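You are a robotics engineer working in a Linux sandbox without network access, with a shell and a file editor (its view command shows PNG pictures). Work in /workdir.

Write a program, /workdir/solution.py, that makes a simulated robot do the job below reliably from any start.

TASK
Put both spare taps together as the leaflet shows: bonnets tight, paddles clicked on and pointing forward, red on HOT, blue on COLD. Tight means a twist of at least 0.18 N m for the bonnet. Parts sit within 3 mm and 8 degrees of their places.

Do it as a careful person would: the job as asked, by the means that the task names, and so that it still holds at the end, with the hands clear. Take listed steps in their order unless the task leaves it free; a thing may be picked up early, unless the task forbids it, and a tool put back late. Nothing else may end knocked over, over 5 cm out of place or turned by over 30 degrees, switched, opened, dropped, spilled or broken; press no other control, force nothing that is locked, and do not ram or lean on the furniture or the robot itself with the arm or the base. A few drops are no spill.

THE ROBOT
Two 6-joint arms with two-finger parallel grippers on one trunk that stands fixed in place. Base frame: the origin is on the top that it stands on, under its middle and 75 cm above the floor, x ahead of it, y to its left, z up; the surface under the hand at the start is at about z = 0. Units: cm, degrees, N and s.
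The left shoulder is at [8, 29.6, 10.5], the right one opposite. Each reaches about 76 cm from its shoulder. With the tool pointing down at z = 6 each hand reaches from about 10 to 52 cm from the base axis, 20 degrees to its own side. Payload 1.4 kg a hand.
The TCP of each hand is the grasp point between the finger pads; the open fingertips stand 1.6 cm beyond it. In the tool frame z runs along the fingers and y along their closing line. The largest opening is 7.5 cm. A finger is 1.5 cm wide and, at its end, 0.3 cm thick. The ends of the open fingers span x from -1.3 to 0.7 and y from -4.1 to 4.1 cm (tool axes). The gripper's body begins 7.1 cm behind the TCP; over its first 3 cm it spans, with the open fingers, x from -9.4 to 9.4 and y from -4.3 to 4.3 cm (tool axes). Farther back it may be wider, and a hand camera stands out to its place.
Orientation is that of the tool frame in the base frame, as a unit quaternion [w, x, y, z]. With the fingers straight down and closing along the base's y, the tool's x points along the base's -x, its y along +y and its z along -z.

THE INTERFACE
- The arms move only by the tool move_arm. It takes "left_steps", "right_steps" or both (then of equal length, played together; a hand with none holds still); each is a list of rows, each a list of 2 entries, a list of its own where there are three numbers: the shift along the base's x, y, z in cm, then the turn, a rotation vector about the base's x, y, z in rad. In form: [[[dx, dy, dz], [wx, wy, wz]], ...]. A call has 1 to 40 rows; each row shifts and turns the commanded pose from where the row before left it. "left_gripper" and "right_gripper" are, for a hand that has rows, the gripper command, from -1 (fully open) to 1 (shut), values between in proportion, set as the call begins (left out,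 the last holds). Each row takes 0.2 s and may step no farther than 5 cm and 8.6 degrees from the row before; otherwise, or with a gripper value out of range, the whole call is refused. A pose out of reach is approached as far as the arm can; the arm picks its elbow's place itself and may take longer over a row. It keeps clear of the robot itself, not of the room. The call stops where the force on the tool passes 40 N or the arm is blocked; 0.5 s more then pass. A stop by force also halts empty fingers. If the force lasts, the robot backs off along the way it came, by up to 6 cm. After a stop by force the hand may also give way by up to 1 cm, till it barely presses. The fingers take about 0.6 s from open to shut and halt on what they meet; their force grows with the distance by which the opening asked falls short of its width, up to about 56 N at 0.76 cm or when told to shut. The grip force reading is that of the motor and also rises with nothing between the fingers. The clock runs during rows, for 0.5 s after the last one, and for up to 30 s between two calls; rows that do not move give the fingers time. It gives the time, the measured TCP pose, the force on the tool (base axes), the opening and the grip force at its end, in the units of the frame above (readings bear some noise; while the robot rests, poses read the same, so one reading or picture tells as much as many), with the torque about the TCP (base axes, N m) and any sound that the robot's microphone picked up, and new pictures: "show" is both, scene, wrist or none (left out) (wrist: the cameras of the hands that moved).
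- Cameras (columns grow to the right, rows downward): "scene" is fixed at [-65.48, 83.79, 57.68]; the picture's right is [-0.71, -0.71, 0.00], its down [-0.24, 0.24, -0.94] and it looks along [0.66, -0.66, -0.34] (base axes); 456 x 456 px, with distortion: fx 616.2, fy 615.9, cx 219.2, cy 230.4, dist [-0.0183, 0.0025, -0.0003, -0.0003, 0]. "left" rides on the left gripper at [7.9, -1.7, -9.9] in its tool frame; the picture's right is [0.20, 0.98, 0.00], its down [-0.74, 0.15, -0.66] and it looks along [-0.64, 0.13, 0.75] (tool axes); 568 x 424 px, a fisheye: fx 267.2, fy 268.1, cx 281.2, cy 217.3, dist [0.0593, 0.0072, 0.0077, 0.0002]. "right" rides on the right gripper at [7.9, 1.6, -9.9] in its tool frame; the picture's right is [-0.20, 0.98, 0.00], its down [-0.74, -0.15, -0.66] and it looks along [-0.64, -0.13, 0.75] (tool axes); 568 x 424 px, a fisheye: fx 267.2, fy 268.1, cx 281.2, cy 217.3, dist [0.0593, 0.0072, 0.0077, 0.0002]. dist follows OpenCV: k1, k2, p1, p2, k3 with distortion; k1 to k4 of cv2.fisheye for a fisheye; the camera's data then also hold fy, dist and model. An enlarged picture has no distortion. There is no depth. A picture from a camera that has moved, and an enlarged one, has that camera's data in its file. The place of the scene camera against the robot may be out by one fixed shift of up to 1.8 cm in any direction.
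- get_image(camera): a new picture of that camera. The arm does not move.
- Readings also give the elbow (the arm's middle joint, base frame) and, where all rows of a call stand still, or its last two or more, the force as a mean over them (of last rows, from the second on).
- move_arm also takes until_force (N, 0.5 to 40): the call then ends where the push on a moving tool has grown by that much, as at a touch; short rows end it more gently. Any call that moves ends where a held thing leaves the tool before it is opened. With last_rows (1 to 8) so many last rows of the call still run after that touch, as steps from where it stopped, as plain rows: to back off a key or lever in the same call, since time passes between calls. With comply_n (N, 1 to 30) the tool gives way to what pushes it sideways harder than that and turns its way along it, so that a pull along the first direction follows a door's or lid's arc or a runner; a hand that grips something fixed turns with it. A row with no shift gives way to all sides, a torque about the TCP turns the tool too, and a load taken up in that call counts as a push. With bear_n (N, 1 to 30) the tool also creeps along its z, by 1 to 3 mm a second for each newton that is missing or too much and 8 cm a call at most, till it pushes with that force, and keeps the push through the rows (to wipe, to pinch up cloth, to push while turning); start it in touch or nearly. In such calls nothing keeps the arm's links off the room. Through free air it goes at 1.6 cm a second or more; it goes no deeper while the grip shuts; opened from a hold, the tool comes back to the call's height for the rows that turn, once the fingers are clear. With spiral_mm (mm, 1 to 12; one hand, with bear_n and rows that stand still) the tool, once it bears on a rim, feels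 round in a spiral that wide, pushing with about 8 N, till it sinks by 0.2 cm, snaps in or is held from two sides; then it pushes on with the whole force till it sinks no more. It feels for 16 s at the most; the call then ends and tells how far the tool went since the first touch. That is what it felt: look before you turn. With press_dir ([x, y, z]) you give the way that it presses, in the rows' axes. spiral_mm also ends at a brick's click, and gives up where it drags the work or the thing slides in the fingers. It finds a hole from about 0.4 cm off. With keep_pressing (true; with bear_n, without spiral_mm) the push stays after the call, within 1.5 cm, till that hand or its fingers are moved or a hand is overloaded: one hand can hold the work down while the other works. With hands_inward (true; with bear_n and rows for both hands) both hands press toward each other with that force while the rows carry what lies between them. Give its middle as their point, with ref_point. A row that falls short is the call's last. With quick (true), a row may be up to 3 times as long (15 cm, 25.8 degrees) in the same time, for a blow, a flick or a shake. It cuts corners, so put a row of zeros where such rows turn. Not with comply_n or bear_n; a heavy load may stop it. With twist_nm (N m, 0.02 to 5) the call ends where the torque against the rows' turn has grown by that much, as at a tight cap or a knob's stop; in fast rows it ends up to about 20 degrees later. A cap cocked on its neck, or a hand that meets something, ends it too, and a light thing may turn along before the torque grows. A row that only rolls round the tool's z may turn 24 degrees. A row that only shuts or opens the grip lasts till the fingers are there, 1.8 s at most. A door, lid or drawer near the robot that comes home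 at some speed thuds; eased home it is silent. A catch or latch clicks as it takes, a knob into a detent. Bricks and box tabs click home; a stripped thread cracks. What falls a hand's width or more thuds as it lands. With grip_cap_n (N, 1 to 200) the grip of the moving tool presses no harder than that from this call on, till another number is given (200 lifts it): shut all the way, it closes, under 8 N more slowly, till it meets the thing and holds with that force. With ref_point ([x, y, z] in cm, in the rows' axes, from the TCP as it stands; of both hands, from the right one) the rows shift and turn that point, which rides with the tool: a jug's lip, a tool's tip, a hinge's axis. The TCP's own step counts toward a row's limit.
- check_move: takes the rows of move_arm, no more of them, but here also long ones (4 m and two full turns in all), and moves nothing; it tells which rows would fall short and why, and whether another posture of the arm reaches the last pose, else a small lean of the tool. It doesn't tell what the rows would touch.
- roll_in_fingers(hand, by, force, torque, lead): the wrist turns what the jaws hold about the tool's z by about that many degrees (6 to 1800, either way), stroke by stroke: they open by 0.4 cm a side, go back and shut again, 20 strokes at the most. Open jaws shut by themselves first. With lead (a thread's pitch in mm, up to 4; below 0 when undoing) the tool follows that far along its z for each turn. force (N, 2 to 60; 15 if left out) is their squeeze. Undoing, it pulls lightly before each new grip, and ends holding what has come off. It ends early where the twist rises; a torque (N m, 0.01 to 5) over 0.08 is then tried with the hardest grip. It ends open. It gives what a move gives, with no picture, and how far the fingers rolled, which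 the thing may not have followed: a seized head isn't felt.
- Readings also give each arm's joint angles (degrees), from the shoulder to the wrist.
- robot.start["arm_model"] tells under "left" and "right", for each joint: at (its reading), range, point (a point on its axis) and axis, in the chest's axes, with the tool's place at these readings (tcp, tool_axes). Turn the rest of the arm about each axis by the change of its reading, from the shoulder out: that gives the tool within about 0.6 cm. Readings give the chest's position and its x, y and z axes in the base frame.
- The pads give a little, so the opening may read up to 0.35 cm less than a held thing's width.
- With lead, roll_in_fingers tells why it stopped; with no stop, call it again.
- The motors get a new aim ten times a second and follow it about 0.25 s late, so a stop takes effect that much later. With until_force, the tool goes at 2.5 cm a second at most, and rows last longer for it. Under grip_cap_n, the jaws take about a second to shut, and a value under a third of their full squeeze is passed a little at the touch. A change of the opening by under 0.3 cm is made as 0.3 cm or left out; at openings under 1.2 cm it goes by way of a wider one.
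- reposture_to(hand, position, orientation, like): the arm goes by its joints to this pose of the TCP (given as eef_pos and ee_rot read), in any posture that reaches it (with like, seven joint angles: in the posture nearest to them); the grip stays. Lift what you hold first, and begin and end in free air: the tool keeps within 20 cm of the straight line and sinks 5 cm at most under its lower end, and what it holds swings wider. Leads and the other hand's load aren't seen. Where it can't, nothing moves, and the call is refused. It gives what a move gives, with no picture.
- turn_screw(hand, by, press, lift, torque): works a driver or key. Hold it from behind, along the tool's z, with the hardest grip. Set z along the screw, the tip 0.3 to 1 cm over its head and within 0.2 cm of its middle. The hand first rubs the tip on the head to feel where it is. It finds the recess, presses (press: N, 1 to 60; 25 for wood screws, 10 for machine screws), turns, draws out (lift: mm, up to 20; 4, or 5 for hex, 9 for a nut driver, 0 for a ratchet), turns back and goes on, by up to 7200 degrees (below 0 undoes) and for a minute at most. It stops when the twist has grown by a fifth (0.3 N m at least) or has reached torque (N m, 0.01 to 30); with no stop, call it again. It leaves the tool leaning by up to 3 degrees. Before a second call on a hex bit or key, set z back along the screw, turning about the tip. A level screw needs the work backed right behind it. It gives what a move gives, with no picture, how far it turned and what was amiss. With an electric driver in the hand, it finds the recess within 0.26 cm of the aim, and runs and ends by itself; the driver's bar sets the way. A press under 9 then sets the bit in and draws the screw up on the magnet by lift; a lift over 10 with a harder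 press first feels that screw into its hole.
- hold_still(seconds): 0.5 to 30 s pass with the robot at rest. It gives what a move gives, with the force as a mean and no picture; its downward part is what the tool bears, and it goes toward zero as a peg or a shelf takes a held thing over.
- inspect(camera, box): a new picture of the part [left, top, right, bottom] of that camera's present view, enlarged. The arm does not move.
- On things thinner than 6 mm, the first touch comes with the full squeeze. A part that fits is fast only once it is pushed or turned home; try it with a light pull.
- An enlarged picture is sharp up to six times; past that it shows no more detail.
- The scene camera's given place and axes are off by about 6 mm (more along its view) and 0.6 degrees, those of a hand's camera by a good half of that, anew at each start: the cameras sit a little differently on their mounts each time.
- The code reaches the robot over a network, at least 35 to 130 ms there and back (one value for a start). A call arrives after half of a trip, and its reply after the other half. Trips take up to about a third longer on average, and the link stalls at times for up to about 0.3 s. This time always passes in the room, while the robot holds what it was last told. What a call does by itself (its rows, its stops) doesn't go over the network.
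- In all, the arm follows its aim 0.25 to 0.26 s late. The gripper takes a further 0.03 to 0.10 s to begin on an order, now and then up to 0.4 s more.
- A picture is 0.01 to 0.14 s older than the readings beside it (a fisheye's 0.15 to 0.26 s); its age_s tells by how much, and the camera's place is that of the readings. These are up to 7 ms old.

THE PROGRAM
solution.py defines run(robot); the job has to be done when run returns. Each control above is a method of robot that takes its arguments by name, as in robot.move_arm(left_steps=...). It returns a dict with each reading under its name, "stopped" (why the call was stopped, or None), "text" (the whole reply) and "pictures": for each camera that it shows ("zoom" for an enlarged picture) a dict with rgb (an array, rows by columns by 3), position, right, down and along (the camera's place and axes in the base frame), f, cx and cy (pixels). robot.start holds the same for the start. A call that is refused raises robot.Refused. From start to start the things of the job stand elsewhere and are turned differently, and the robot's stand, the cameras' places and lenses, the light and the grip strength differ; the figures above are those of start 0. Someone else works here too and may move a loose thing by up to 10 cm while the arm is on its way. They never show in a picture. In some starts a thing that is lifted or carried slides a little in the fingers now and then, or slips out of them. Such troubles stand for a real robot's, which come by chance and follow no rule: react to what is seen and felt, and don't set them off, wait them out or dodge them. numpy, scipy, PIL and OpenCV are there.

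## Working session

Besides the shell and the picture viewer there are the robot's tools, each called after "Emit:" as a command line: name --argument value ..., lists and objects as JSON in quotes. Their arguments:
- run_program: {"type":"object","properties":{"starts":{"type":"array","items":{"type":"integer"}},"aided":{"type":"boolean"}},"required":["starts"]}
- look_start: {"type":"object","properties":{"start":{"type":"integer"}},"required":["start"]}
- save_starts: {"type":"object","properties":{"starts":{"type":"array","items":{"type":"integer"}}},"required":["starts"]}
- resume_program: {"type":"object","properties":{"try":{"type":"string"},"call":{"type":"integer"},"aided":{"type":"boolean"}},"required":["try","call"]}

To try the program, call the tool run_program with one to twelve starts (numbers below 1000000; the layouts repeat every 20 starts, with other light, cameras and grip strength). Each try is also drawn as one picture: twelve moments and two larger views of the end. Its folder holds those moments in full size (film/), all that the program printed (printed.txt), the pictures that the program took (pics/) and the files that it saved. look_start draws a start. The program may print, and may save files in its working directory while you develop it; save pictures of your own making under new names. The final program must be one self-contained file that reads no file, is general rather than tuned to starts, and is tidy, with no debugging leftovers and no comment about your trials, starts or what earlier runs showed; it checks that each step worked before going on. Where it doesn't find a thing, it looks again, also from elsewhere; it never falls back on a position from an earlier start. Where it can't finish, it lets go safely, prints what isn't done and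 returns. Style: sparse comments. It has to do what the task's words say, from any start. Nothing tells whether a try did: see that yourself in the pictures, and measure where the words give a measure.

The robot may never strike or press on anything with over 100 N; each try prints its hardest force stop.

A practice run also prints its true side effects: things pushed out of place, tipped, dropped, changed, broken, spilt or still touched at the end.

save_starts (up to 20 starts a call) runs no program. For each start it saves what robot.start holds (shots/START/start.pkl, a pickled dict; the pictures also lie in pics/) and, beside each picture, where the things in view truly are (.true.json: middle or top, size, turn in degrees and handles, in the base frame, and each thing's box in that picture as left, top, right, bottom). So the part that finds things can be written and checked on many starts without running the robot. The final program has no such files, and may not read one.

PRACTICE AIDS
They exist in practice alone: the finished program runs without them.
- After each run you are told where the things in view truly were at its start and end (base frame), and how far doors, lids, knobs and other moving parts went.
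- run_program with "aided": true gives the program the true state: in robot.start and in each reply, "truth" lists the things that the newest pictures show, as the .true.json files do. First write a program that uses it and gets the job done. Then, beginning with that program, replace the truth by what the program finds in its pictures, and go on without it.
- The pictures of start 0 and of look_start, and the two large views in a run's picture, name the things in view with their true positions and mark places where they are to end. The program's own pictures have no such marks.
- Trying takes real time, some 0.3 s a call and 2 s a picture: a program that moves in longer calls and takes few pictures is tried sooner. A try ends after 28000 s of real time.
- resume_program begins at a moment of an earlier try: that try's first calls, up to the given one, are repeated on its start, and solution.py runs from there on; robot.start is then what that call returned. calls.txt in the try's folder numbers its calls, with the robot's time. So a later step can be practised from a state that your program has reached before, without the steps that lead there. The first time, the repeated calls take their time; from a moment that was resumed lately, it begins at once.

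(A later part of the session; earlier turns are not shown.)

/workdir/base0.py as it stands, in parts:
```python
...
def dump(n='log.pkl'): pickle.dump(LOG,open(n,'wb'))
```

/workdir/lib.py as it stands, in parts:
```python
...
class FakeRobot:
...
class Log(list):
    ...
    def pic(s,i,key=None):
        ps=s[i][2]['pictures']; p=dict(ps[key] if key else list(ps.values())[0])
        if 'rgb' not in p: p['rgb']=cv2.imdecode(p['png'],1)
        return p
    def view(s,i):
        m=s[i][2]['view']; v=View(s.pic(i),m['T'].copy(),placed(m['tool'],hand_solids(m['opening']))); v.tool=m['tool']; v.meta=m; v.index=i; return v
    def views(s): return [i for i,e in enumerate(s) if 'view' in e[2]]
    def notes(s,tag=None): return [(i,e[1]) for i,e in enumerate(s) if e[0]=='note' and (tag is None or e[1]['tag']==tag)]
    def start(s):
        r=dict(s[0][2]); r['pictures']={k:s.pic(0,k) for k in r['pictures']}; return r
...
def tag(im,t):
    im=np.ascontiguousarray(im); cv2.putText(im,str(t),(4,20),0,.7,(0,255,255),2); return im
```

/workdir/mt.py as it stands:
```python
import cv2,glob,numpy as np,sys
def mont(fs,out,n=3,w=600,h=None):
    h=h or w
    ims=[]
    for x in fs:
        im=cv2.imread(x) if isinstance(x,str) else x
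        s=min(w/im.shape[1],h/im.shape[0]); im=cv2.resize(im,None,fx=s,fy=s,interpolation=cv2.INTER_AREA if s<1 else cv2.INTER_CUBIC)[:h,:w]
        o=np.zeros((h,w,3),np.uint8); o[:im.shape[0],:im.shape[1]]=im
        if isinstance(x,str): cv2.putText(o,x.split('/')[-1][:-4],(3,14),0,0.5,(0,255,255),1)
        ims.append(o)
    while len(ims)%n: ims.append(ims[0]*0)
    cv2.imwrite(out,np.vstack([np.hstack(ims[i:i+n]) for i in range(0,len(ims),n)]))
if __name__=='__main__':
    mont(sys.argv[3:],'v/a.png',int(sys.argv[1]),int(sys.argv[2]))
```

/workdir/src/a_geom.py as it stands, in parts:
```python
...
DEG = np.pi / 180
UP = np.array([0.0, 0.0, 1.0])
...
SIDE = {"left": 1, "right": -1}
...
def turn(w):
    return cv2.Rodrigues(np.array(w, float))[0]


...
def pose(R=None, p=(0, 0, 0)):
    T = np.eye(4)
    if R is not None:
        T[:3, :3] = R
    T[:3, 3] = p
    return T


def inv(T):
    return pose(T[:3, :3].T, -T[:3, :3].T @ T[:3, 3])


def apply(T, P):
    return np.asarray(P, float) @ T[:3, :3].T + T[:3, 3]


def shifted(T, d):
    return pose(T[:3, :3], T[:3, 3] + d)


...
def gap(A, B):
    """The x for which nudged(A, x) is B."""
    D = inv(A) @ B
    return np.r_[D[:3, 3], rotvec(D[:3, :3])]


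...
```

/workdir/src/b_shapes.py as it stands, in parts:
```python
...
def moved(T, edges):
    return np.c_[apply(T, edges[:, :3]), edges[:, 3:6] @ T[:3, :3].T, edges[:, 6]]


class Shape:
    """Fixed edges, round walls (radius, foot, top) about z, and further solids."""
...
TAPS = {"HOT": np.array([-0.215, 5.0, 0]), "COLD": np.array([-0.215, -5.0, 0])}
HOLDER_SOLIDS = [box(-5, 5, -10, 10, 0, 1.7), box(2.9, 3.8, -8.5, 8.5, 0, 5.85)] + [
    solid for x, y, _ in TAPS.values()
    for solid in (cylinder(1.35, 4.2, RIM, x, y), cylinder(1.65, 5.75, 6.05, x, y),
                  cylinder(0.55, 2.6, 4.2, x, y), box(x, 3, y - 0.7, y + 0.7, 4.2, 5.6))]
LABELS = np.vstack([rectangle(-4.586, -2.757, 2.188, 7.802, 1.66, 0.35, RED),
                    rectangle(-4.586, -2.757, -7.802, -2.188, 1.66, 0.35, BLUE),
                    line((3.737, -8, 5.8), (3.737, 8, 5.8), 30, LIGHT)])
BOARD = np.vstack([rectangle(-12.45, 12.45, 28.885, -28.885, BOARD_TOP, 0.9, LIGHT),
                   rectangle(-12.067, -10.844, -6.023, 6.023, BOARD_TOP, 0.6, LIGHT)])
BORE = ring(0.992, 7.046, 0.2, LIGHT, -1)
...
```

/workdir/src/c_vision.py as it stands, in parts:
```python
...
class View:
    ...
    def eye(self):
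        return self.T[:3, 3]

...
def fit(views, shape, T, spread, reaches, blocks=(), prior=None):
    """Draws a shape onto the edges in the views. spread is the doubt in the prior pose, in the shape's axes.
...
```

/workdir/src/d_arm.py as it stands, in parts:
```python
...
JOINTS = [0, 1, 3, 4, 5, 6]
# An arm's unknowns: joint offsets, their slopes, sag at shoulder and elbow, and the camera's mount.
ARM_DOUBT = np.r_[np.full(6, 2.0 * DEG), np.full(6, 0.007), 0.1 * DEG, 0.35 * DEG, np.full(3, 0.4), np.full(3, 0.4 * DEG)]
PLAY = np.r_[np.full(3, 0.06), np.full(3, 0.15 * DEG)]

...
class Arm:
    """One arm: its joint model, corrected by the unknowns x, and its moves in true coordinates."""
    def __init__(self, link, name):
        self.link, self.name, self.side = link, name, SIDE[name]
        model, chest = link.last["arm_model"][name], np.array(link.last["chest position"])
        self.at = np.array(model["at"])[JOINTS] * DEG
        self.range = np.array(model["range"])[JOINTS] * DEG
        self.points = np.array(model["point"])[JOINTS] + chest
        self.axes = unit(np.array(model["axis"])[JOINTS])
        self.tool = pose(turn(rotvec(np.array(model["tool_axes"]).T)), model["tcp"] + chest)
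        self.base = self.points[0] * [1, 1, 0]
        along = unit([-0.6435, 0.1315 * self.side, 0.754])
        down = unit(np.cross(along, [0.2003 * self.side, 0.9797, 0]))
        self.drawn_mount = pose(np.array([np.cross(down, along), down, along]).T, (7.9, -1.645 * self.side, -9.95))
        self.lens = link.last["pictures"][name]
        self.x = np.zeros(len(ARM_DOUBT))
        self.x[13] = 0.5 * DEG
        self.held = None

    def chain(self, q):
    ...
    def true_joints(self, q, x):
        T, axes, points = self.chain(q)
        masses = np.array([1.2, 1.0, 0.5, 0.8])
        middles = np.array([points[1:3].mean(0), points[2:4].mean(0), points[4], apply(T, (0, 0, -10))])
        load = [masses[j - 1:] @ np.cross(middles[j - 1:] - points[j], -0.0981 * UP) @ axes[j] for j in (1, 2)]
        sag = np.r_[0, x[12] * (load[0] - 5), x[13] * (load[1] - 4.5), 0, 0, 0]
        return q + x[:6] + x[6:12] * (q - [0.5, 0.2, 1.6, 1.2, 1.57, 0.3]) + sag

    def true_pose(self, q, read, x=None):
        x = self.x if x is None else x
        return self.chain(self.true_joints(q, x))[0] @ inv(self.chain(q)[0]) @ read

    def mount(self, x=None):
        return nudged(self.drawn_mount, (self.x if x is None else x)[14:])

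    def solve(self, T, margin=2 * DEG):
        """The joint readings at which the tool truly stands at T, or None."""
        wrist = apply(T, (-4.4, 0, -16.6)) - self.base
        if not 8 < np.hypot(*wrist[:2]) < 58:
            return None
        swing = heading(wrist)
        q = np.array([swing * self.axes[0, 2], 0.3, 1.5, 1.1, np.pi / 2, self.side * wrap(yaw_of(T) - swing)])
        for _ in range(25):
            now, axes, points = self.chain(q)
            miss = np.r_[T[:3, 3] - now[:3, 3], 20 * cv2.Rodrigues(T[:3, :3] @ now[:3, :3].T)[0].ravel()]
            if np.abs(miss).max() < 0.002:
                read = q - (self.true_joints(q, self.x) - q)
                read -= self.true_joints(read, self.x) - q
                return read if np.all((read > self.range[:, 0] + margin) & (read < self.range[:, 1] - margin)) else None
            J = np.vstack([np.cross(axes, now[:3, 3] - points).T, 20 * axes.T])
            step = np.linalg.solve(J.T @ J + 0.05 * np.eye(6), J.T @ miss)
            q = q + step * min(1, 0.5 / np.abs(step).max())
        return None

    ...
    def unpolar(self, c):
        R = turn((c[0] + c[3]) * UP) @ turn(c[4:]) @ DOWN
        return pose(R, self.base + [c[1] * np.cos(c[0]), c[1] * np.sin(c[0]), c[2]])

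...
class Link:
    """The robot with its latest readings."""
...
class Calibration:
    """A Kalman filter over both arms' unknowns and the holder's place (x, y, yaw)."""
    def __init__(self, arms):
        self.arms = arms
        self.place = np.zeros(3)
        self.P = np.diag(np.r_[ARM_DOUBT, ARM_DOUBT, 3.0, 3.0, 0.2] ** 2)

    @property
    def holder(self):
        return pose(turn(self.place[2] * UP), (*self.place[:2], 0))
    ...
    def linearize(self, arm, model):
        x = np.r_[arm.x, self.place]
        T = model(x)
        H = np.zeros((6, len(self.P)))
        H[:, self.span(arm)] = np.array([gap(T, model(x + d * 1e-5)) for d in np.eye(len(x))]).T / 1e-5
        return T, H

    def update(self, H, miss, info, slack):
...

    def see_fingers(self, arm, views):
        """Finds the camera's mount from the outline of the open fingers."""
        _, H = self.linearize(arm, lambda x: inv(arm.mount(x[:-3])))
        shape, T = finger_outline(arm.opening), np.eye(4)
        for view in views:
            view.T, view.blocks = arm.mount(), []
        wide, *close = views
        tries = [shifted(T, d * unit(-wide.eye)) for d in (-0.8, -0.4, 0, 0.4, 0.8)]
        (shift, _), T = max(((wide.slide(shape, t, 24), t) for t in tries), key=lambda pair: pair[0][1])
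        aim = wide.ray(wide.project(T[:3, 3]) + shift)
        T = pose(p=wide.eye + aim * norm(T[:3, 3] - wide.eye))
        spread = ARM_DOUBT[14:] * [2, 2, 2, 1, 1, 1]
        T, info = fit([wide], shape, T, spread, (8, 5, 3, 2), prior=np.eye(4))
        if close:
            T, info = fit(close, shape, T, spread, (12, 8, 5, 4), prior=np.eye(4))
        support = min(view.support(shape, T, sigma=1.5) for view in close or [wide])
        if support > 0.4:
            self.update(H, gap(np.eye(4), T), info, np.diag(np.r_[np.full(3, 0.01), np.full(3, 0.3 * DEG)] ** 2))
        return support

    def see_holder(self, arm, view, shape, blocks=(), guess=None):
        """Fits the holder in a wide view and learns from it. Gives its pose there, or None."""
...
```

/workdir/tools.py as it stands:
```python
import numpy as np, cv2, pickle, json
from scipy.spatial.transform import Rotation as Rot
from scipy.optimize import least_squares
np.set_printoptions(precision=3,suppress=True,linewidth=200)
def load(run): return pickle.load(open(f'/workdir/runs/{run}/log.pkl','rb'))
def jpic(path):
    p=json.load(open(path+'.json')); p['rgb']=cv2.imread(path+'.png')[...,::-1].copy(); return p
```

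```bash
cd /workdir; cut -c1-170 runs/008_start4/printed.txt | head -40; python3 - <<'EOF'
import json,glob
seen={}
for s in range(20):
  for f in glob.glob(f'shots/{s}/pics/*.true.json'):
    for t in json.load(open(f))['things']:
        if t['name'] in('seal cup','valve stem','spring','bonnet','red paddle','blue paddle','tap holder','tap kit board'): continue
        seen.setdefault(t['name'],{})[s]=(t['centre'],t.get('size'),t.get('yaw'))
for k,v in seen.items(): print(k,len(v),list(v.items())[:2])
EOF
```

```text
<class 'list'> [{'name': 'seal cup', 'centre': [18.0, 3.0, 1.5], 'size': [1.9, 1.9, 2.0], 'yaw': 77.0, 'tilt': 0, 'foot_top_z': [0.5, 2.5]}, {'name': 'valve stem', 'centr
left fingers 0.9325722790082663 [ 0.126  0.007  0.502 -0.001 -0.002 -0.001]
right fingers 0.7574173539071627 [-0.044 -0.415  0.892 -0.001  0.004  0.001]
left no labels 8.009128941921517e-05
left no labels 0.0953986793756485
left no labels 0.4240094721317291
left holder 0.87 [-28.265   6.74    3.315] [-1.417  0.342  7.632] [30.243 -6.986  0.126]
left no labels 4.803016054211184e-06
right holder 0.9 [-20.082 -29.504   0.265] [ 0.927  3.903 -8.19 ] [27.101 -8.191  0.021]
right holder 0.95 [-2.696  2.472  0.669] [-0.729  0.053 -0.446] [26.842 -8.289  0.01 ]
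right holder 0.94 [ 1.596  0.434 -0.008] [-0.132  0.057  0.164] [26.73  -8.154  0.013]
right holder 0.93 [-0.89  -1.689  0.552] [-0.002  0.012 -0.185] [26.499 -8.125  0.018]
right holder 0.97 [-1.213  0.051 -0.326] [-0.432  0.163  0.405] [26.365 -8.119  0.016]
{'seal cup': [[18.0, 3.0, 1.5], [25.9, -23.4, 1.5]], 'valve stem': [[18.3, 25.9, 2.2], [19.3, -14.5, 2.7]], 'spring': [[16.9, 14.2, 1.2], [22.0, -29.0, 1.2]], 'bonnet': [
right holder 0.92 [-1.928 -0.067 -1.616] [ 0.269 -0.1   -0.108] [26.435 -8.19   0.014]
right holder 0.96 [-2.032 -0.891 -1.493] [-0.255  0.47   0.175] [26.411 -8.102  0.016]
right holder 0.97 [-0.656 -1.333  0.138] [-0.158  0.174  0.192] [26.373 -8.056  0.017]
at right t 54.6 [ 25.915 -23.394   2.298] lean [0.239 0.008] F [-0.2, -1.2, 3.4] M [0.03, -0.01, -0.02] open 4.0 0.1 None
grip right t 57.1 [ 25.867 -23.289   2.314] lean [0.11  0.098] F [0.6, -0.5, 3.7] M [-0.01, -0.04, 0.02] open 3.26 8.5 None
lift right t 58.6 [ 25.893 -23.306   7.146] lean [-0.578 -0.177] F [-0.9, -0.5, -0.7] M [-0.01, -0.02, 0.01] open 3.26 8.8 None
left no labels 2.7381272957427427e-05
left no labels 0.3539697527885437
left no labels 0.31666213274002075
at left t 83.4 [18.25  25.924  5.766] lean [-0.192 -0.084] F [12.2, -3.9, 13.4] M [0.66, 2.77, -0.04] open 3.51 0.0 None
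grip left t 87.2 [18.251 25.906  5.776] lean [-0.19  -0.082] F [12.7, -2.5, 13.2] M [0.68, 2.73, -0.02] open 0.0 45.8 None
lift left t 88.7 [18.391 25.842  8.907] lean [ 0.088 -0.236] F [0.5, 0.1, -1.3] M [-0.01, -0.04, -0.03] open 0.0 46.2 None
left no labels 0.4047054052352905
left no labels 0.04718407616019249
left no labels 0.009136413224041462
at left t 117.0 [16.881 14.195  2.201] lean [ 0.276 -0.186] F [-0.7, 0.4, -0.3] M [0.0, 0.03, -0.01] open 3.63 0.1 None
grip left t 121.1 [16.997 14.194  2.238] lean [ 0.277 -0.177] F [1.0, 0.5, 0.5] M [0.02, 0.02, 0.0] open 0.0 10.2 None
lift left t 122.6 [16.855 14.251  7.132] lean [0.105 0.238] F [0.0, 0.3, -0.6] M [0.0, -0.01, 0.01] open 0.0 10.5 None
right holder 0.89 [-1.13   0.351  0.374] [-0.065 -0.083 -0.171] [26.411 -8.084  0.015]
right holder 0.95 [-1.139  0.197 -0.114] [-0.237  0.061 -0.204] [26.413 -8.054  0.015]
right holder 0.96 [-0.555 -1.389  0.596] [-0.226  0.077  0.256] [26.405 -8.043  0.016]
at right t 152.8 [ 30.068 -22.994   2.581] lean [0.088 0.282] F [-1.8, -0.4, 0.1] M [0.0, 0.02, -0.03] open 5.4 0.0 None
grip right t 158.1 [ 30.118 -22.979   2.598] lean [0.282 0.548] F [0.0, 0.4, -0.5] M [-0.01, 0.02, -0.04] open 0.07 0.0 None
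lift right t 159.6 [ 29.908 -22.992   7.496] lean [-0.14  0.09] F [0.9, 0.2, -0.2] M [-0.02, -0.02, -0.01] open 0.07 0.2 None
right holder 0.84 [-1.502  1.238 -0.833] [ 0.049 -0.024 -0.053] [26.377 -8.065  0.016]
right holder 0.97 [-0.839  0.939 -0.632] [-0.254 -0.153 -0.277] [26.35  -8.055  0.016]
leaflet 19 [(0, ([53.0, -31.2, 13.3], [42.0, 19.3, 26.5], -90.0)), (1, ([59.9, -22.1, 13.3], [42.0, 19.3, 26.5], -95.0))]
blue cold water paddle 20 [(0, ([45.0, 34.8, 20.0], None, None)), (1, ([45.0, 34.8, 20.0], None, None))]
drip tray grille 20 [(0, ([48.2, 40.2, 2.8], [21.7, 6.4, 0.4], -92.0)), (1, ([48.2, 40.2, 2.8], [21.7, 6.4, 0.4], -92.0))]
red hot water paddle 17 [(0, ([45.4, 45.1, 20.0], None, None)), (1, ([45.4, 45.1, 20.0], None, None))]
drip tray 11 [(2, ([48.2, 30.2, 1.9], [22.7, 7.4, 2.3], -92.0)), (3, ([48.2, 30.2, 1.9], [22.7, 7.4, 2.3], -92.0))]
water dispenser 2 [(4, ([59.0, 29.7, 19.3], [28.2, 29.1, 38.5], -92.0)), (15, ([59.0, 14.7, 19.3], [28.2, 29.1, 38.5], -92.0))]
grey and yellow cloth 2 [(14, ([57.3, -12.7, 1.1], None, None)), (18, ([57.3, 22.3, 1.1], None, None))]
dispenser plug 1 [(18, ([37.0, -52.5, 18.0], [3.6, 4.0, 4.3], 180.0))]
```

View /workdir/runs/008_start4/film.png

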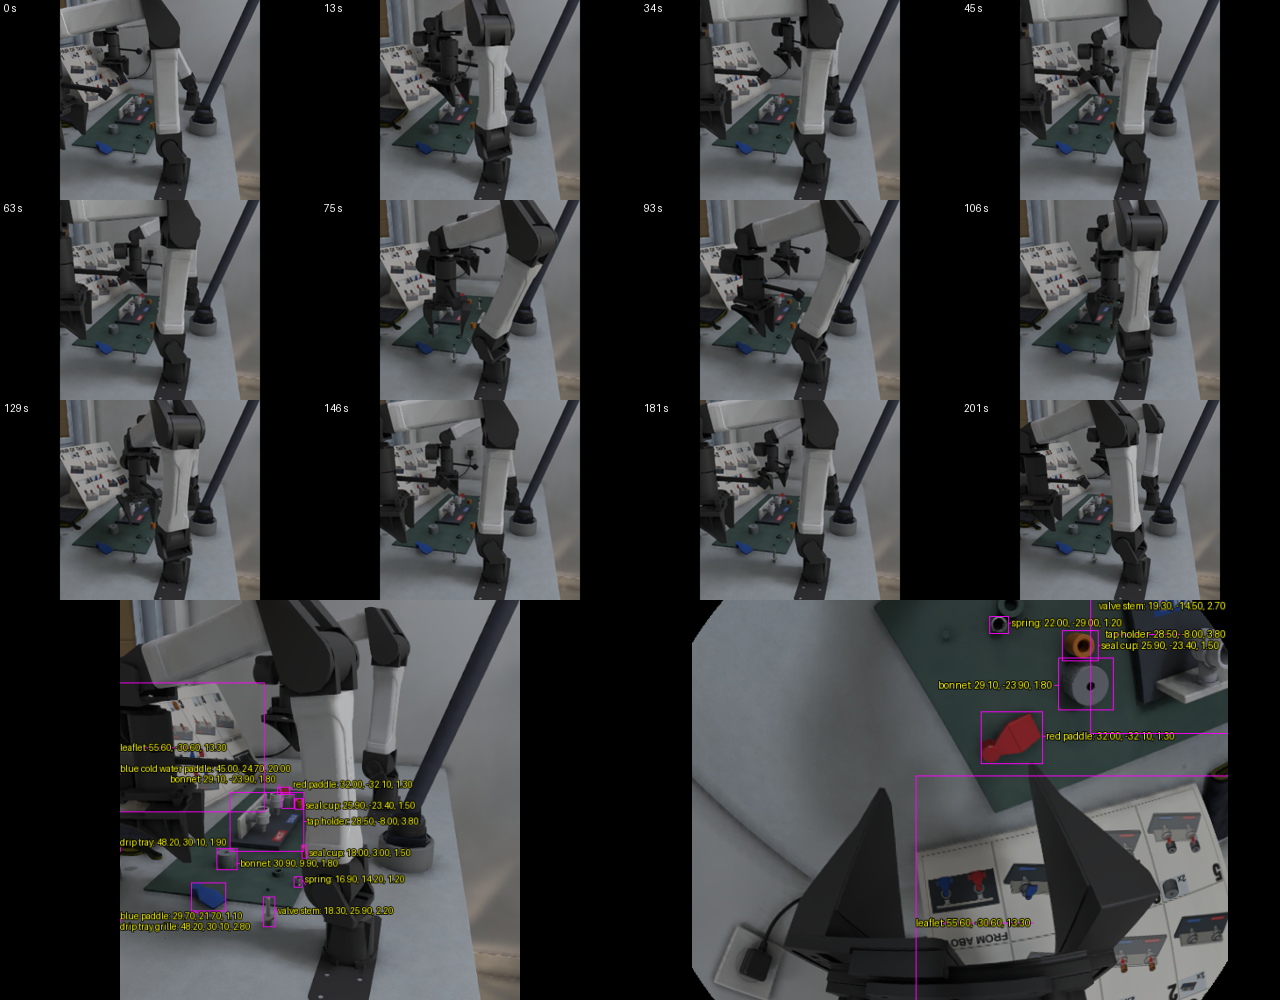

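```bash
cd /workdir; cat > t5.py <<'EOF'
from lib import *
import sys
HOLDER = Shape([LABELS, BOARD] + [moved(pose(p=t), BORE) for t in TAPS.values()], solids=HOLDER_SOLIDS[1:])
for run,hy in (('008_start1',2),('008_start4',-8)):
    L=Log(run); link=Link(FakeRobot(L.start())); arms={h:Arm(link,h) for h in SIDE}
    M=[]; mount={}
    for i in L.views():
        m=L[i][2]['view']
        if 'holder' in m:
            v=L.view(i); T,info=fit([v],HOLDER,m['holder'],[1,1,1,.1,.1,.1],(3,2,2))
            M.append((m['arm'],m['q'],m['read'],inv(v.T)@T,info)); 
        if i>5 and m['arm'] not in mount: mount[m['arm']]=m['x'][14:]
    n=20
    def res(p,fix=None,ret=False):
        out=[];errs=[]
        hol=pose(turn(p[-1]*UP),(p[-3],p[-2],0))
        for h,q,read,seen,info in M:
            a=arms[h]; x=p[:n] if h=='left' else p[n:2*n]
            tool=a.true_pose(q,read,x); cam=tool@a.mount(x); e=gap(inv(cam)@hol,seen)
            lever=inv(hol)@tool; R,pp=lever[:3,:3],lever[:3,3]
            carry=np.block([[R,np.cross(pp,R.T).T],[np.zeros((3,3)),R]]); C=carry@np.diag(PLAY**2)@carry.T+np.linalg.inv(info+1e-6*np.eye(6))
            out.append(np.linalg.solve(np.linalg.cholesky(C),e)); errs.append(np.linalg.solve(carry,e))
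        if ret: return np.array(errs),np.array(out)
        for k,h in enumerate(SIDE):
            x=p[k*n:(k+1)*n].copy(); x[13]-=.5*DEG; d=ARM_DOUBT.copy(); x[14:]-=mount[h]; d[14:17]=.05; out.append(x/d)
        if fix is not None: out.append((p[-3:]-fix)/[.01,.01,.0005])
        return np.concatenate(out)
    for fix in (None,[28.5,hy,0]):
        p0=np.r_[np.zeros(14),mount['left'],np.zeros(14),mount['right'],28,hy,0]
        r=least_squares(res,p0,args=(fix,),x_scale=np.r_[ARM_DOUBT,ARM_DOUBT,1,1,.02]); p=r.x
        print(run,len(M),'cost',round(2*r.cost),'place',p[-3:],'sd',np.sqrt(np.diag(np.linalg.inv(r.jac.T@r.jac)))[-3:])
        for k in (0,1): x=p[k*n:(k+1)*n]; print('  off',x[:6]/DEG,'slope',x[6:12],'sag',x[12:14]/DEG,'mount',x[14:17],x[17:]/DEG)
        e,o=res(p,ret=True); print('  rms',np.sqrt((e**2).mean(0))*[10,10,10,57,57,57])
EOF
python3 t5.py
```

```text
Traceback (most recent call last):
  File "/workdir/t5.py", line 30, in <module>
    r=least_squares(res,p0,args=(fix,),x_scale=np.r_[ARM_DOUBT,ARM_DOUBT,1,1,.02]); p=r.x
  File "/workdir/t5.py", line 22, in res
    out.append(np.linalg.solve(np.linalg.cholesky(C),e)); errs.append(np.linalg.solve(carry,e))
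                               ~~~~~~~~~~~~~~~~~~^^^
numpy.linalg.LinAlgError: Matrix is not positive definite
```

```bash
cd /workdir; sed -i 's/np.linalg.inv(info+1e-6\*np.eye(6))/np.linalg.inv(info+1.0*np.eye(6)); C=(C+C.T)\/2/; s/M.append((m\[.arm.\],m\[.q.\],m\[.read.\],inv(v.T)@T,info)); /M.append((m["arm"],m["q"],m["read"],inv(v.T)@T,info))/' t5.py; time python3 t5.py 2>&1 | tail -20
```

```text
008_start1 28 cost 368 place [27.864  2.304  0.006] sd [0.045 0.055 0.002]
  off [ 0.438 -1.061  1.66   0.344  1.192 -1.07 ] slope [ 0.    -0.001 -0.008 -0.003 -0.001 -0.002] sag [-0.016  0.123] mount [-0.262  0.506 -0.488] [-0.224 -0.023  0.395]
  off [ 2.373 -0.018  0.617 -0.287  1.623 -0.12 ] slope [-0.006  0.004 -0.004 -0.001 -0.002  0.   ] sag [0.032 0.138] mount [ 0.255 -0.096  0.127] [-0.41   0.128 -0.322]
  rms [1.513 0.808 1.251 0.382 0.38  0.251]
008_start1 28 cost 597 place [28.469  2.008  0.   ] sd [0.01 0.01 0.  ]
  off [ 0.648  0.286  0.232  0.222  1.33  -1.274] slope [-0.016 -0.006 -0.011 -0.003 -0.002  0.   ] sag [-0.139  0.272] mount [-0.241  0.512 -0.468] [-0.071  0.069  0.086]
  off [ 1.39   0.393  0.006 -0.396  1.716 -0.847] slope [-0.011  0.002 -0.001  0.002 -0.003  0.   ] sag [-0.003  0.036] mount [ 0.248 -0.095  0.139] [-0.291  0.135 -0.191]
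  rms [1.476 1.27  1.455 0.391 0.379 0.426]
008_start4 17 cost 116 place [26.614 -8.191  0.005] sd [0.274 0.261 0.012]
  off [ 3.665 -0.703  1.55   0.354  0.877 -3.483] slope [ 0.001  0.     0.     0.     0.    -0.001] sag [0.001 0.494] mount [0.128 0.004 0.502] [-0.09  -0.186  0.041]
  off [ 0.208 -0.496  1.221  3.389  0.363 -1.04 ] slope [-0.002  0.001 -0.015 -0.005 -0.    -0.002] sag [0.    0.349] mount [-0.028 -0.3    1.   ] [ 0.044  0.352 -0.114]
  rms [0.542 0.814 0.72  0.261 0.173 0.174]
008_start4 17 cost 744 place [28.466 -8.003 -0.002] sd [0.01 0.01 0.  ]
  off [ 0.399  1.487 -0.776  0.317  1.015 -7.01 ] slope [ 0.    -0.    -0.     0.     0.    -0.002] sag [-0.001  0.503] mount [0.13  0.014 0.506] [-0.024 -0.24   0.133]
  off [-0.649  2.734 -2.36   3.453  0.401 -1.458] slope [-0.037 -0.006 -0.017  0.004 -0.    -0.001] sag [-0.191  0.881] mount [-0.062 -0.327  1.026] [0.237 0.155 0.307]
  rms [1.2   2.43  1.12  0.29  0.253 0.694]
real	0m24.617s
user	0m25.880s
sys	0m0.263s
```

```bash
cd /workdir; cat > t5.py <<'EOF'
from lib import *
import sys
HOLDER = Shape([LABELS, BOARD] + [moved(pose(p=t), BORE) for t in TAPS.values()], solids=HOLDER_SOLIDS[1:])
for run,hy in (('008_start1',2),('008_start4',-8)):
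    L=Log(run); link=Link(FakeRobot(L.start())); arms={h:Arm(link,h) for h in SIDE}
    M=[]; mount={}
    for i in L.views():
        m=L[i][2]['view']
        if 'holder' in m:
            v=L.view(i); T,info=fit([v],HOLDER,m['holder'],[1,1,1,.1,.1,.1],(3,2,2))
            M.append((m["arm"],m["q"],m["read"],inv(v.T)@T,info))
        if i>5 and m['arm'] not in mount: mount[m['arm']]=m['x'][14:]
    n=26
    def tp(a,q,read,x): return shifted(a.true_pose(q,read,x[:20]),x[20:23])@pose(p=x[23:26])
    def res(p,fix,D,ret=False):
        out=[];errs=[]
        hol=pose(turn(p[-1]*UP),(p[-3],p[-2],0))
        for h,q,read,seen,info in M:
            a=arms[h]; x=p[:n] if h=='left' else p[n:2*n]
            tool=tp(a,q,read,x); cam=tool@a.mount(x[:20]); e=gap(inv(cam)@hol,seen)
            lever=inv(hol)@tool; R,pp=lever[:3,:3],lever[:3,3]
            carry=np.block([[R,np.cross(pp,R.T).T],[np.zeros((3,3)),R]]); C=carry@np.diag(PLAY**2)@carry.T+np.linalg.inv(info+1.0*np.eye(6)); C=(C+C.T)/2
            out.append(np.linalg.solve(np.linalg.cholesky(C),e)); errs.append(np.r_[np.linalg.solve(carry,e),tool[:3,3]-read[:3,3]])
        if ret: return np.array(errs),np.array(out)
        for k,h in enumerate(SIDE):
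            x=p[k*n:(k+1)*n].copy(); x[13]-=.5*DEG; d=D.copy(); x[14:20]-=mount[h]; d[14:17]=.05; out.append(x/d)
        if fix is not None: out.append((p[-3:]-fix)/[.01,.01,.0005])
        return np.concatenate(out)
    for ex in ([2,2,2,1e-3,1e-3,1e-3],[1e-3,1e-3,1e-3,2,2,2],[2]*6):
        D=np.r_[ARM_DOUBT,ex]; fix=[28.5,hy,0]
        p0=np.r_[np.zeros(14),mount['left'],np.zeros(20),mount['right'],np.zeros(6),28.5,hy,0]
        r=least_squares(res,p0,args=(fix,D),x_scale=np.r_[D,D,.01,.01,.0005],max_nfev=8); p=r.x
        print(run,len(M),'cost',round(2*r.cost))
        e,o=res(p,fix,D,ret=True)
        for k,h in enumerate(SIDE):
            x=p[k*n:(k+1)*n]; sel=[m[0]==h for m in M]
            if sum(sel)>3: print('  off',x[:6]/DEG,'slope',x[6:12],'sag',x[12:14]/DEG,'ex',x[20:],'\n      tcp err',e[sel,6:].mean(0),e[sel,6:].std(0))
        print('  rms',np.sqrt((e[:,:6]**2).mean(0))*[10,10,10,57,57,57])
EOF
time python3 t5.py 2>&1 | tail -40
```

```text
008_start1 28 cost 281
  off [ 0.343 -1.286  1.611  0.622  1.291 -1.574] slope [ 0.003  0.001 -0.005 -0.001 -0.001 -0.002] sag [0.017 0.042] ex [ 0.844 -0.451 -0.086 -0.     0.     0.   ] 
      tcp err [ 0.093  0.106 -0.19 ] [0.249 0.279 0.125]
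  off [ 1.301 -0.641 -0.211  1.137  1.662 -0.789] slope [ 0.001  0.006 -0.    -0.013 -0.002 -0.   ] sag [ 0.108 -0.235] ex [ 0.518  0.258 -0.585 -0.     0.    -0.   ] 
      tcp err [ 0.21   0.068 -0.176] [0.135 0.145 0.07 ]
  rms [0.96  0.696 1.297 0.376 0.385 0.203]
008_start1 28 cost 558
  off [ 0.648  0.05   0.359  0.229  1.312 -1.204] slope [-0.016 -0.005 -0.011 -0.003 -0.002  0.   ] sag [-0.119  0.312] ex [ 0.    -0.    -0.    -0.314  0.062  0.027] 
      tcp err [ 0.185  0.105 -0.123] [0.175 0.196 0.072]
  off [ 1.412  0.077  0.298 -0.54   1.724 -0.973] slope [-0.011  0.002 -0.001  0.002 -0.003 -0.   ] sag [0.008 0.069] ex [ 0.     0.    -0.    -0.242  0.017 -0.025] 
      tcp err [ 0.268  0.097 -0.11 ] [0.103 0.146 0.094]
  rms [1.442 1.231 1.379 0.389 0.367 0.432]
008_start1 28 cost 247
  off [ 0.359 -1.46   1.776  0.549  1.262 -1.664] slope [ 0.003  0.001 -0.005 -0.001 -0.001 -0.002] sag [0.03 0.11] ex [ 0.84  -0.432 -0.003 -0.264 -0.003  0.069] 
      tcp err [ 0.233  0.073 -0.172] [0.241 0.245 0.121]
  off [ 1.35  -1.03   0.364  0.693  1.658 -1.003] slope [ 0.001  0.004 -0.002 -0.01  -0.002 -0.001] sag [ 0.082 -0.392] ex [ 0.536  0.247 -0.903 -0.252  0.057 -0.496] 
      tcp err [ 0.294  0.127 -0.129] [0.096 0.156 0.075]
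  rms [0.843 0.633 1.246 0.361 0.37  0.203]
008_start4 17 cost 117
  off [-0.094 -0.503  1.065  3.55   0.364 -1.043] slope [-0.002  0.001 -0.015 -0.006 -0.    -0.002] sag [0.003 0.325] ex [ 1.771  0.3   -0.076 -0.    -0.     0.   ] 
      tcp err [ 0.114 -0.217 -0.044] [0.248 0.61  0.206]
  rms [0.521 0.823 0.721 0.263 0.17  0.174]
008_start4 17 cost 717
  off [-0.656  2.505 -2.954  4.189  0.388 -1.211] slope [-0.037 -0.006 -0.015 -0.001 -0.    -0.001] sag [-0.176  0.925] ex [ 0.     0.    -0.    -0.228 -0.097  0.385] 
      tcp err [ 0.111 -0.224  0.003] [0.225 0.303 0.156]
  rms [1.188 2.397 1.036 0.293 0.23  0.693]
008_start4 17 cost 102
  off [-0.131 -0.692  1.159  3.567  0.336 -1.204] slope [-0.002  0.001 -0.015 -0.007 -0.    -0.002] sag [0.005 0.46 ] ex [ 1.775  0.303  0.223 -0.223  0.025  0.334] 
      tcp err [ 0.236 -0.186 -0.036] [0.256 0.55  0.189]
  rms [0.484 0.718 0.756 0.256 0.148 0.174]
real	0m39.110s
user	0m41.453s
sys	0m0.147s
```

```bash
cd /workdir; python3 - <<'EOF'
import re
s=open('src/d_arm.py').read()
s=s.replace('''# An arm's unknowns: joint offsets, their slopes, sag at shoulder and elbow, and the camera's mount.
ARM_DOUBT = np.r_[np.full(6, 2.0 * DEG), np.full(6, 0.007), 0.1 * DEG, 0.35 * DEG, np.full(3, 0.4), np.full(3, 0.4 * DEG)]
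''','''# An arm's unknowns: joint offsets, their slopes, sag at shoulder and elbow, the camera's mount,
# a shift in the base's axes and one in the tool's.
ARM_DOUBT = np.r_[np.full(6, 2.0 * DEG), np.full(6, 0.007), 0.1 * DEG, 0.3 * DEG,
                  0.4, 0.4, 0.6, np.full(3, 0.4 * DEG), np.full(3, 3.0), 0.2, 0.05, 0.05]
MOUNT = np.s_[14:20]
''')
s=s.replace("self.x[13] = 0.5 * DEG","self.x[13] = 0.3 * DEG")
s=s.replace('''        return self.chain(self.true_joints(q, x))[0] @ inv(self.chain(q)[0]) @ read
''','''        T = self.chain(self.true_joints(q, x))[0] @ inv(self.chain(q)[0]) @ read
        return shifted(T, x[20:23] + T[:3, :3] @ x[23:])
''')
s=s.replace("(self.x if x is None else x)[14:])","(self.x if x is None else x)[MOUNT])")
s=s.replace('''        wrist = apply(T, (-4.4, 0, -16.6)) - self.base
''','''        T = shifted(T, -self.x[20:23] - T[:3, :3] @ self.x[23:])
        wrist = apply(T, (-4.4, 0, -16.6)) - self.base
''')
s=s.replace("spread = ARM_DOUBT[14:] *","spread = ARM_DOUBT[MOUNT] *")
s=s.replace('''        self.P = np.diag(np.r_[ARM_DOUBT, ARM_DOUBT, 3.0, 3.0, 0.2] ** 2)
''','''        self.P = np.diag(np.r_[ARM_DOUBT, ARM_DOUBT, 3.0, 3.0, 0.2] ** 2)
        for arm in arms:
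            self.trust_fingertips(arm)
''')
s=s.replace('''    def see_fingers(self''','''    def trust_fingertips(self, arm):
        """In the middle of an arm's reach its fingertips lie near where they are read."""
        q = arm.solve(arm.unpolar(np.r_[-arm.side * 15 * DEG, 25, 5, 0, 0, 0, 0]))
        read = arm.chain(q)[0]
        T, H = self.linearize(arm, lambda x: arm.true_pose(q, read, x[:-3]))
        self.update(H, gap(T, read), np.diag([8.0, 8.0, 8.0, 0, 0, 0]), np.zeros((6, 6)))

    def see_fingers(self''')
open('src/d_arm.py','w').write(s)
EOF
cat > t6.py <<'EOF'
from lib import *
HOLDER = Shape([LABELS, BOARD] + [moved(pose(p=t), BORE) for t in TAPS.values()], solids=HOLDER_SOLIDS[1:])
for run in ('008_start1','008_start4'):
    L=Log(run); link=Link(FakeRobot(L.start())); arms={h:Arm(link,h) for h in SIDE}; cal=Calibration(list(arms.values())); first=True
    for h,idx in (('left',(1,2)),('right',(3,4))):
        a=arms[h]; print(cal.see_fingers(a,[a.view(a.lens)]+[a.view(L.pic(i)) for i in idx]),a.x[MOUNT])
    out={}
    for i in L.views():
        m=L[i][2]['view']; a=arms[m['arm']]; link.last.update(L[i][2])
        if 'left_eef_pos' not in L[i][2]:
            j=i
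            while 'left_eef_pos' not in L[j][2]: j-=1
            link.last.update(L[j][2])
        v=a.view(L.pic(i))
        if 'holder' in m:
            g=v.T@inv(m['T'])@m['holder']
            if first: cal.place=np.r_[g[:2,3],0]; first=False
            before = inv(v.T) @ cal.holder; tool = inv(a.mount())
            T=cal.see_holder(a,v,HOLDER,guess=g); e = gap(inv(before) @ tool, inv(inv(v.T) @ T) @ tool)
            if i<45 or i%5==0: print(a.name,e[:3]*10,e[3:]/DEG,cal.place)
        out[i]=dict(m,T=v.T.copy(),tool=a.pose)
    for i in out: L[i][2]['view']=out[i]
    pickle.dump(list(L),open(L.dir+'/log.pkl','wb'))
    print([(i,n['kind']) for i,n in L.notes()],[i for i in L.views() if L[i][0]=='inspect'])
EOF
python3 t6.py
```

```text
0.8096951628853997 [-0.237  0.358 -0.617 -0.004 -0.001  0.001]
0.8992060930427686 [ 0.231 -0.176  0.061 -0.004 -0.    -0.001]
left [-10.23   -1.202   1.509] [-1.272  0.541  2.087] [29.261  1.988  0.034]
left [-7.877  3.303  0.903] [-0.704  0.061 -0.072] [28.388  1.866  0.002]
left [-0.667 -0.474 -0.12 ] [ 0.306  0.067 -0.205] [28.292  1.897  0.002]
right [-0.383  0.664  1.858] [ 1.317 -0.702 -2.457] [28.266  1.791 -0.002]
right [-2.83  -2.084  1.431] [1.133 0.019 0.102] [28.261  1.82  -0.001]
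right [-2.503  0.301 -0.273] [-0.515 -0.028  0.179] [28.179  1.798 -0.004]
right [ 1.09   3.581 -0.862] [ 0.013  1.157 -0.141] [28.329  1.793  0.001]
right [-1.256  0.301  0.518] [ 0.101  0.085 -0.678] [28.249  1.768 -0.003]
right [-1.094  0.088  0.801] [0.519 0.338 0.02 ] [28.217  1.741 -0.004]
left [ 0.927 -0.063  0.305] [ 0.033 -0.072  0.141] [28.239  1.773 -0.004]
left [ 0.326 -0.112  0.929] [ 0.052 -0.107  0.047] [28.228  1.762 -0.004]
right [-0.869 -1.848 -0.926] [-0.463  0.222  0.041] [28.252  1.795 -0.002]
left [-1.218  0.101 -0.949] [-0.031 -0.245  0.154] [28.31   1.827 -0.   ]
[(37, 'seal cup'), (61, 'valve stem'), (87, 'spring'), (112, 'bonnet'), (137, 'red paddle'), (154, 'blue paddle')] [1, 2, 3, 4, 7, 8, 11, 12, 19, 20, 23, 24, 27, 28, 35, 36, 40, 43, 46, 51, 53, 55, 64, 67, 70, 77, 79, 81, 90, 93, 96, 102, 104, 106, 115, 118, 121, 127, 129, 131, 140, 143, 146, 149, 152, 157, 160, 163, 166, 169]
0.9329671546727062 [ 0.125  0.007  0.503 -0.001 -0.002 -0.001]
0.7575123996124636 [-0.043 -0.415  0.893 -0.001  0.004  0.001]
left [-21.493  12.473   2.756] [-1.379  0.293  7.635] [30.458 -7.191  0.124]
right [-20.864 -32.586  -0.39 ] [ 0.925  3.82  -8.101] [28.208 -7.384  0.036]
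right [-0.602  3.99   0.742] [-0.715  0.057 -0.436] [28.197 -7.721  0.03 ]
right [0.616 0.797 0.1  ] [-0.121  0.082  0.162] [28.263 -7.704  0.033]
right [-1.192 -0.898  0.72 ] [ 0.001  0.034 -0.182] [28.203 -7.698  0.035]
right [-0.786  0.074 -0.216] [-0.408  0.191  0.389] [28.161 -7.726  0.035]
right [-2.919 -1.216 -1.634] [ 0.256 -0.059 -0.071] [28.004 -7.78   0.032]
right [-1.316 -0.263 -1.544] [-0.215  0.532  0.146] [27.974 -7.764  0.032]
right [-0.584 -1.376 -0.014] [-0.182  0.16   0.188] [27.939 -7.752  0.034]
right [-0.53   0.598 -0.654] [-0.254 -0.185 -0.267] [27.908 -7.761  0.034]
[(37, 'seal cup'), (63, 'valve stem'), (89, 'spring'), (114, 'bonnet'), (140, 'red paddle'), (157, 'blue paddle')] [1, 2, 3, 4, 7, 8, 11, 12, 19, 20, 23, 24, 27, 28, 35, 36, 40, 43, 46, 53, 55, 57, 66, 69, 72, 79, 81, 83, 92, 95, 98, 104, 106, 108, 117, 120, 123, 130, 132, 134, 143, 146, 149, 152, 155, 160]
```

```bash
cd /workdir; cat > sh.py <<'EOF'
from lib import *
import sys
# sh.py RUN NCOL WIDTH idx...
L=Log(sys.argv[1]); ims=[]
for i in sys.argv[4:]:
    p=L.pic(int(i)); ims.append(tag((255*(p['rgb'][...,::-1]/255.)**.7).astype(np.uint8),i))
mont(ims,'v/a.png',int(sys.argv[2]),int(sys.argv[3]))
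EOF
rm -f v/a.png; python3 sh.py 008_start1 4 400 40 46 51 55 64 70 77 81 90 96 102 106 115 121 127 131
```

```text
(no output)
```

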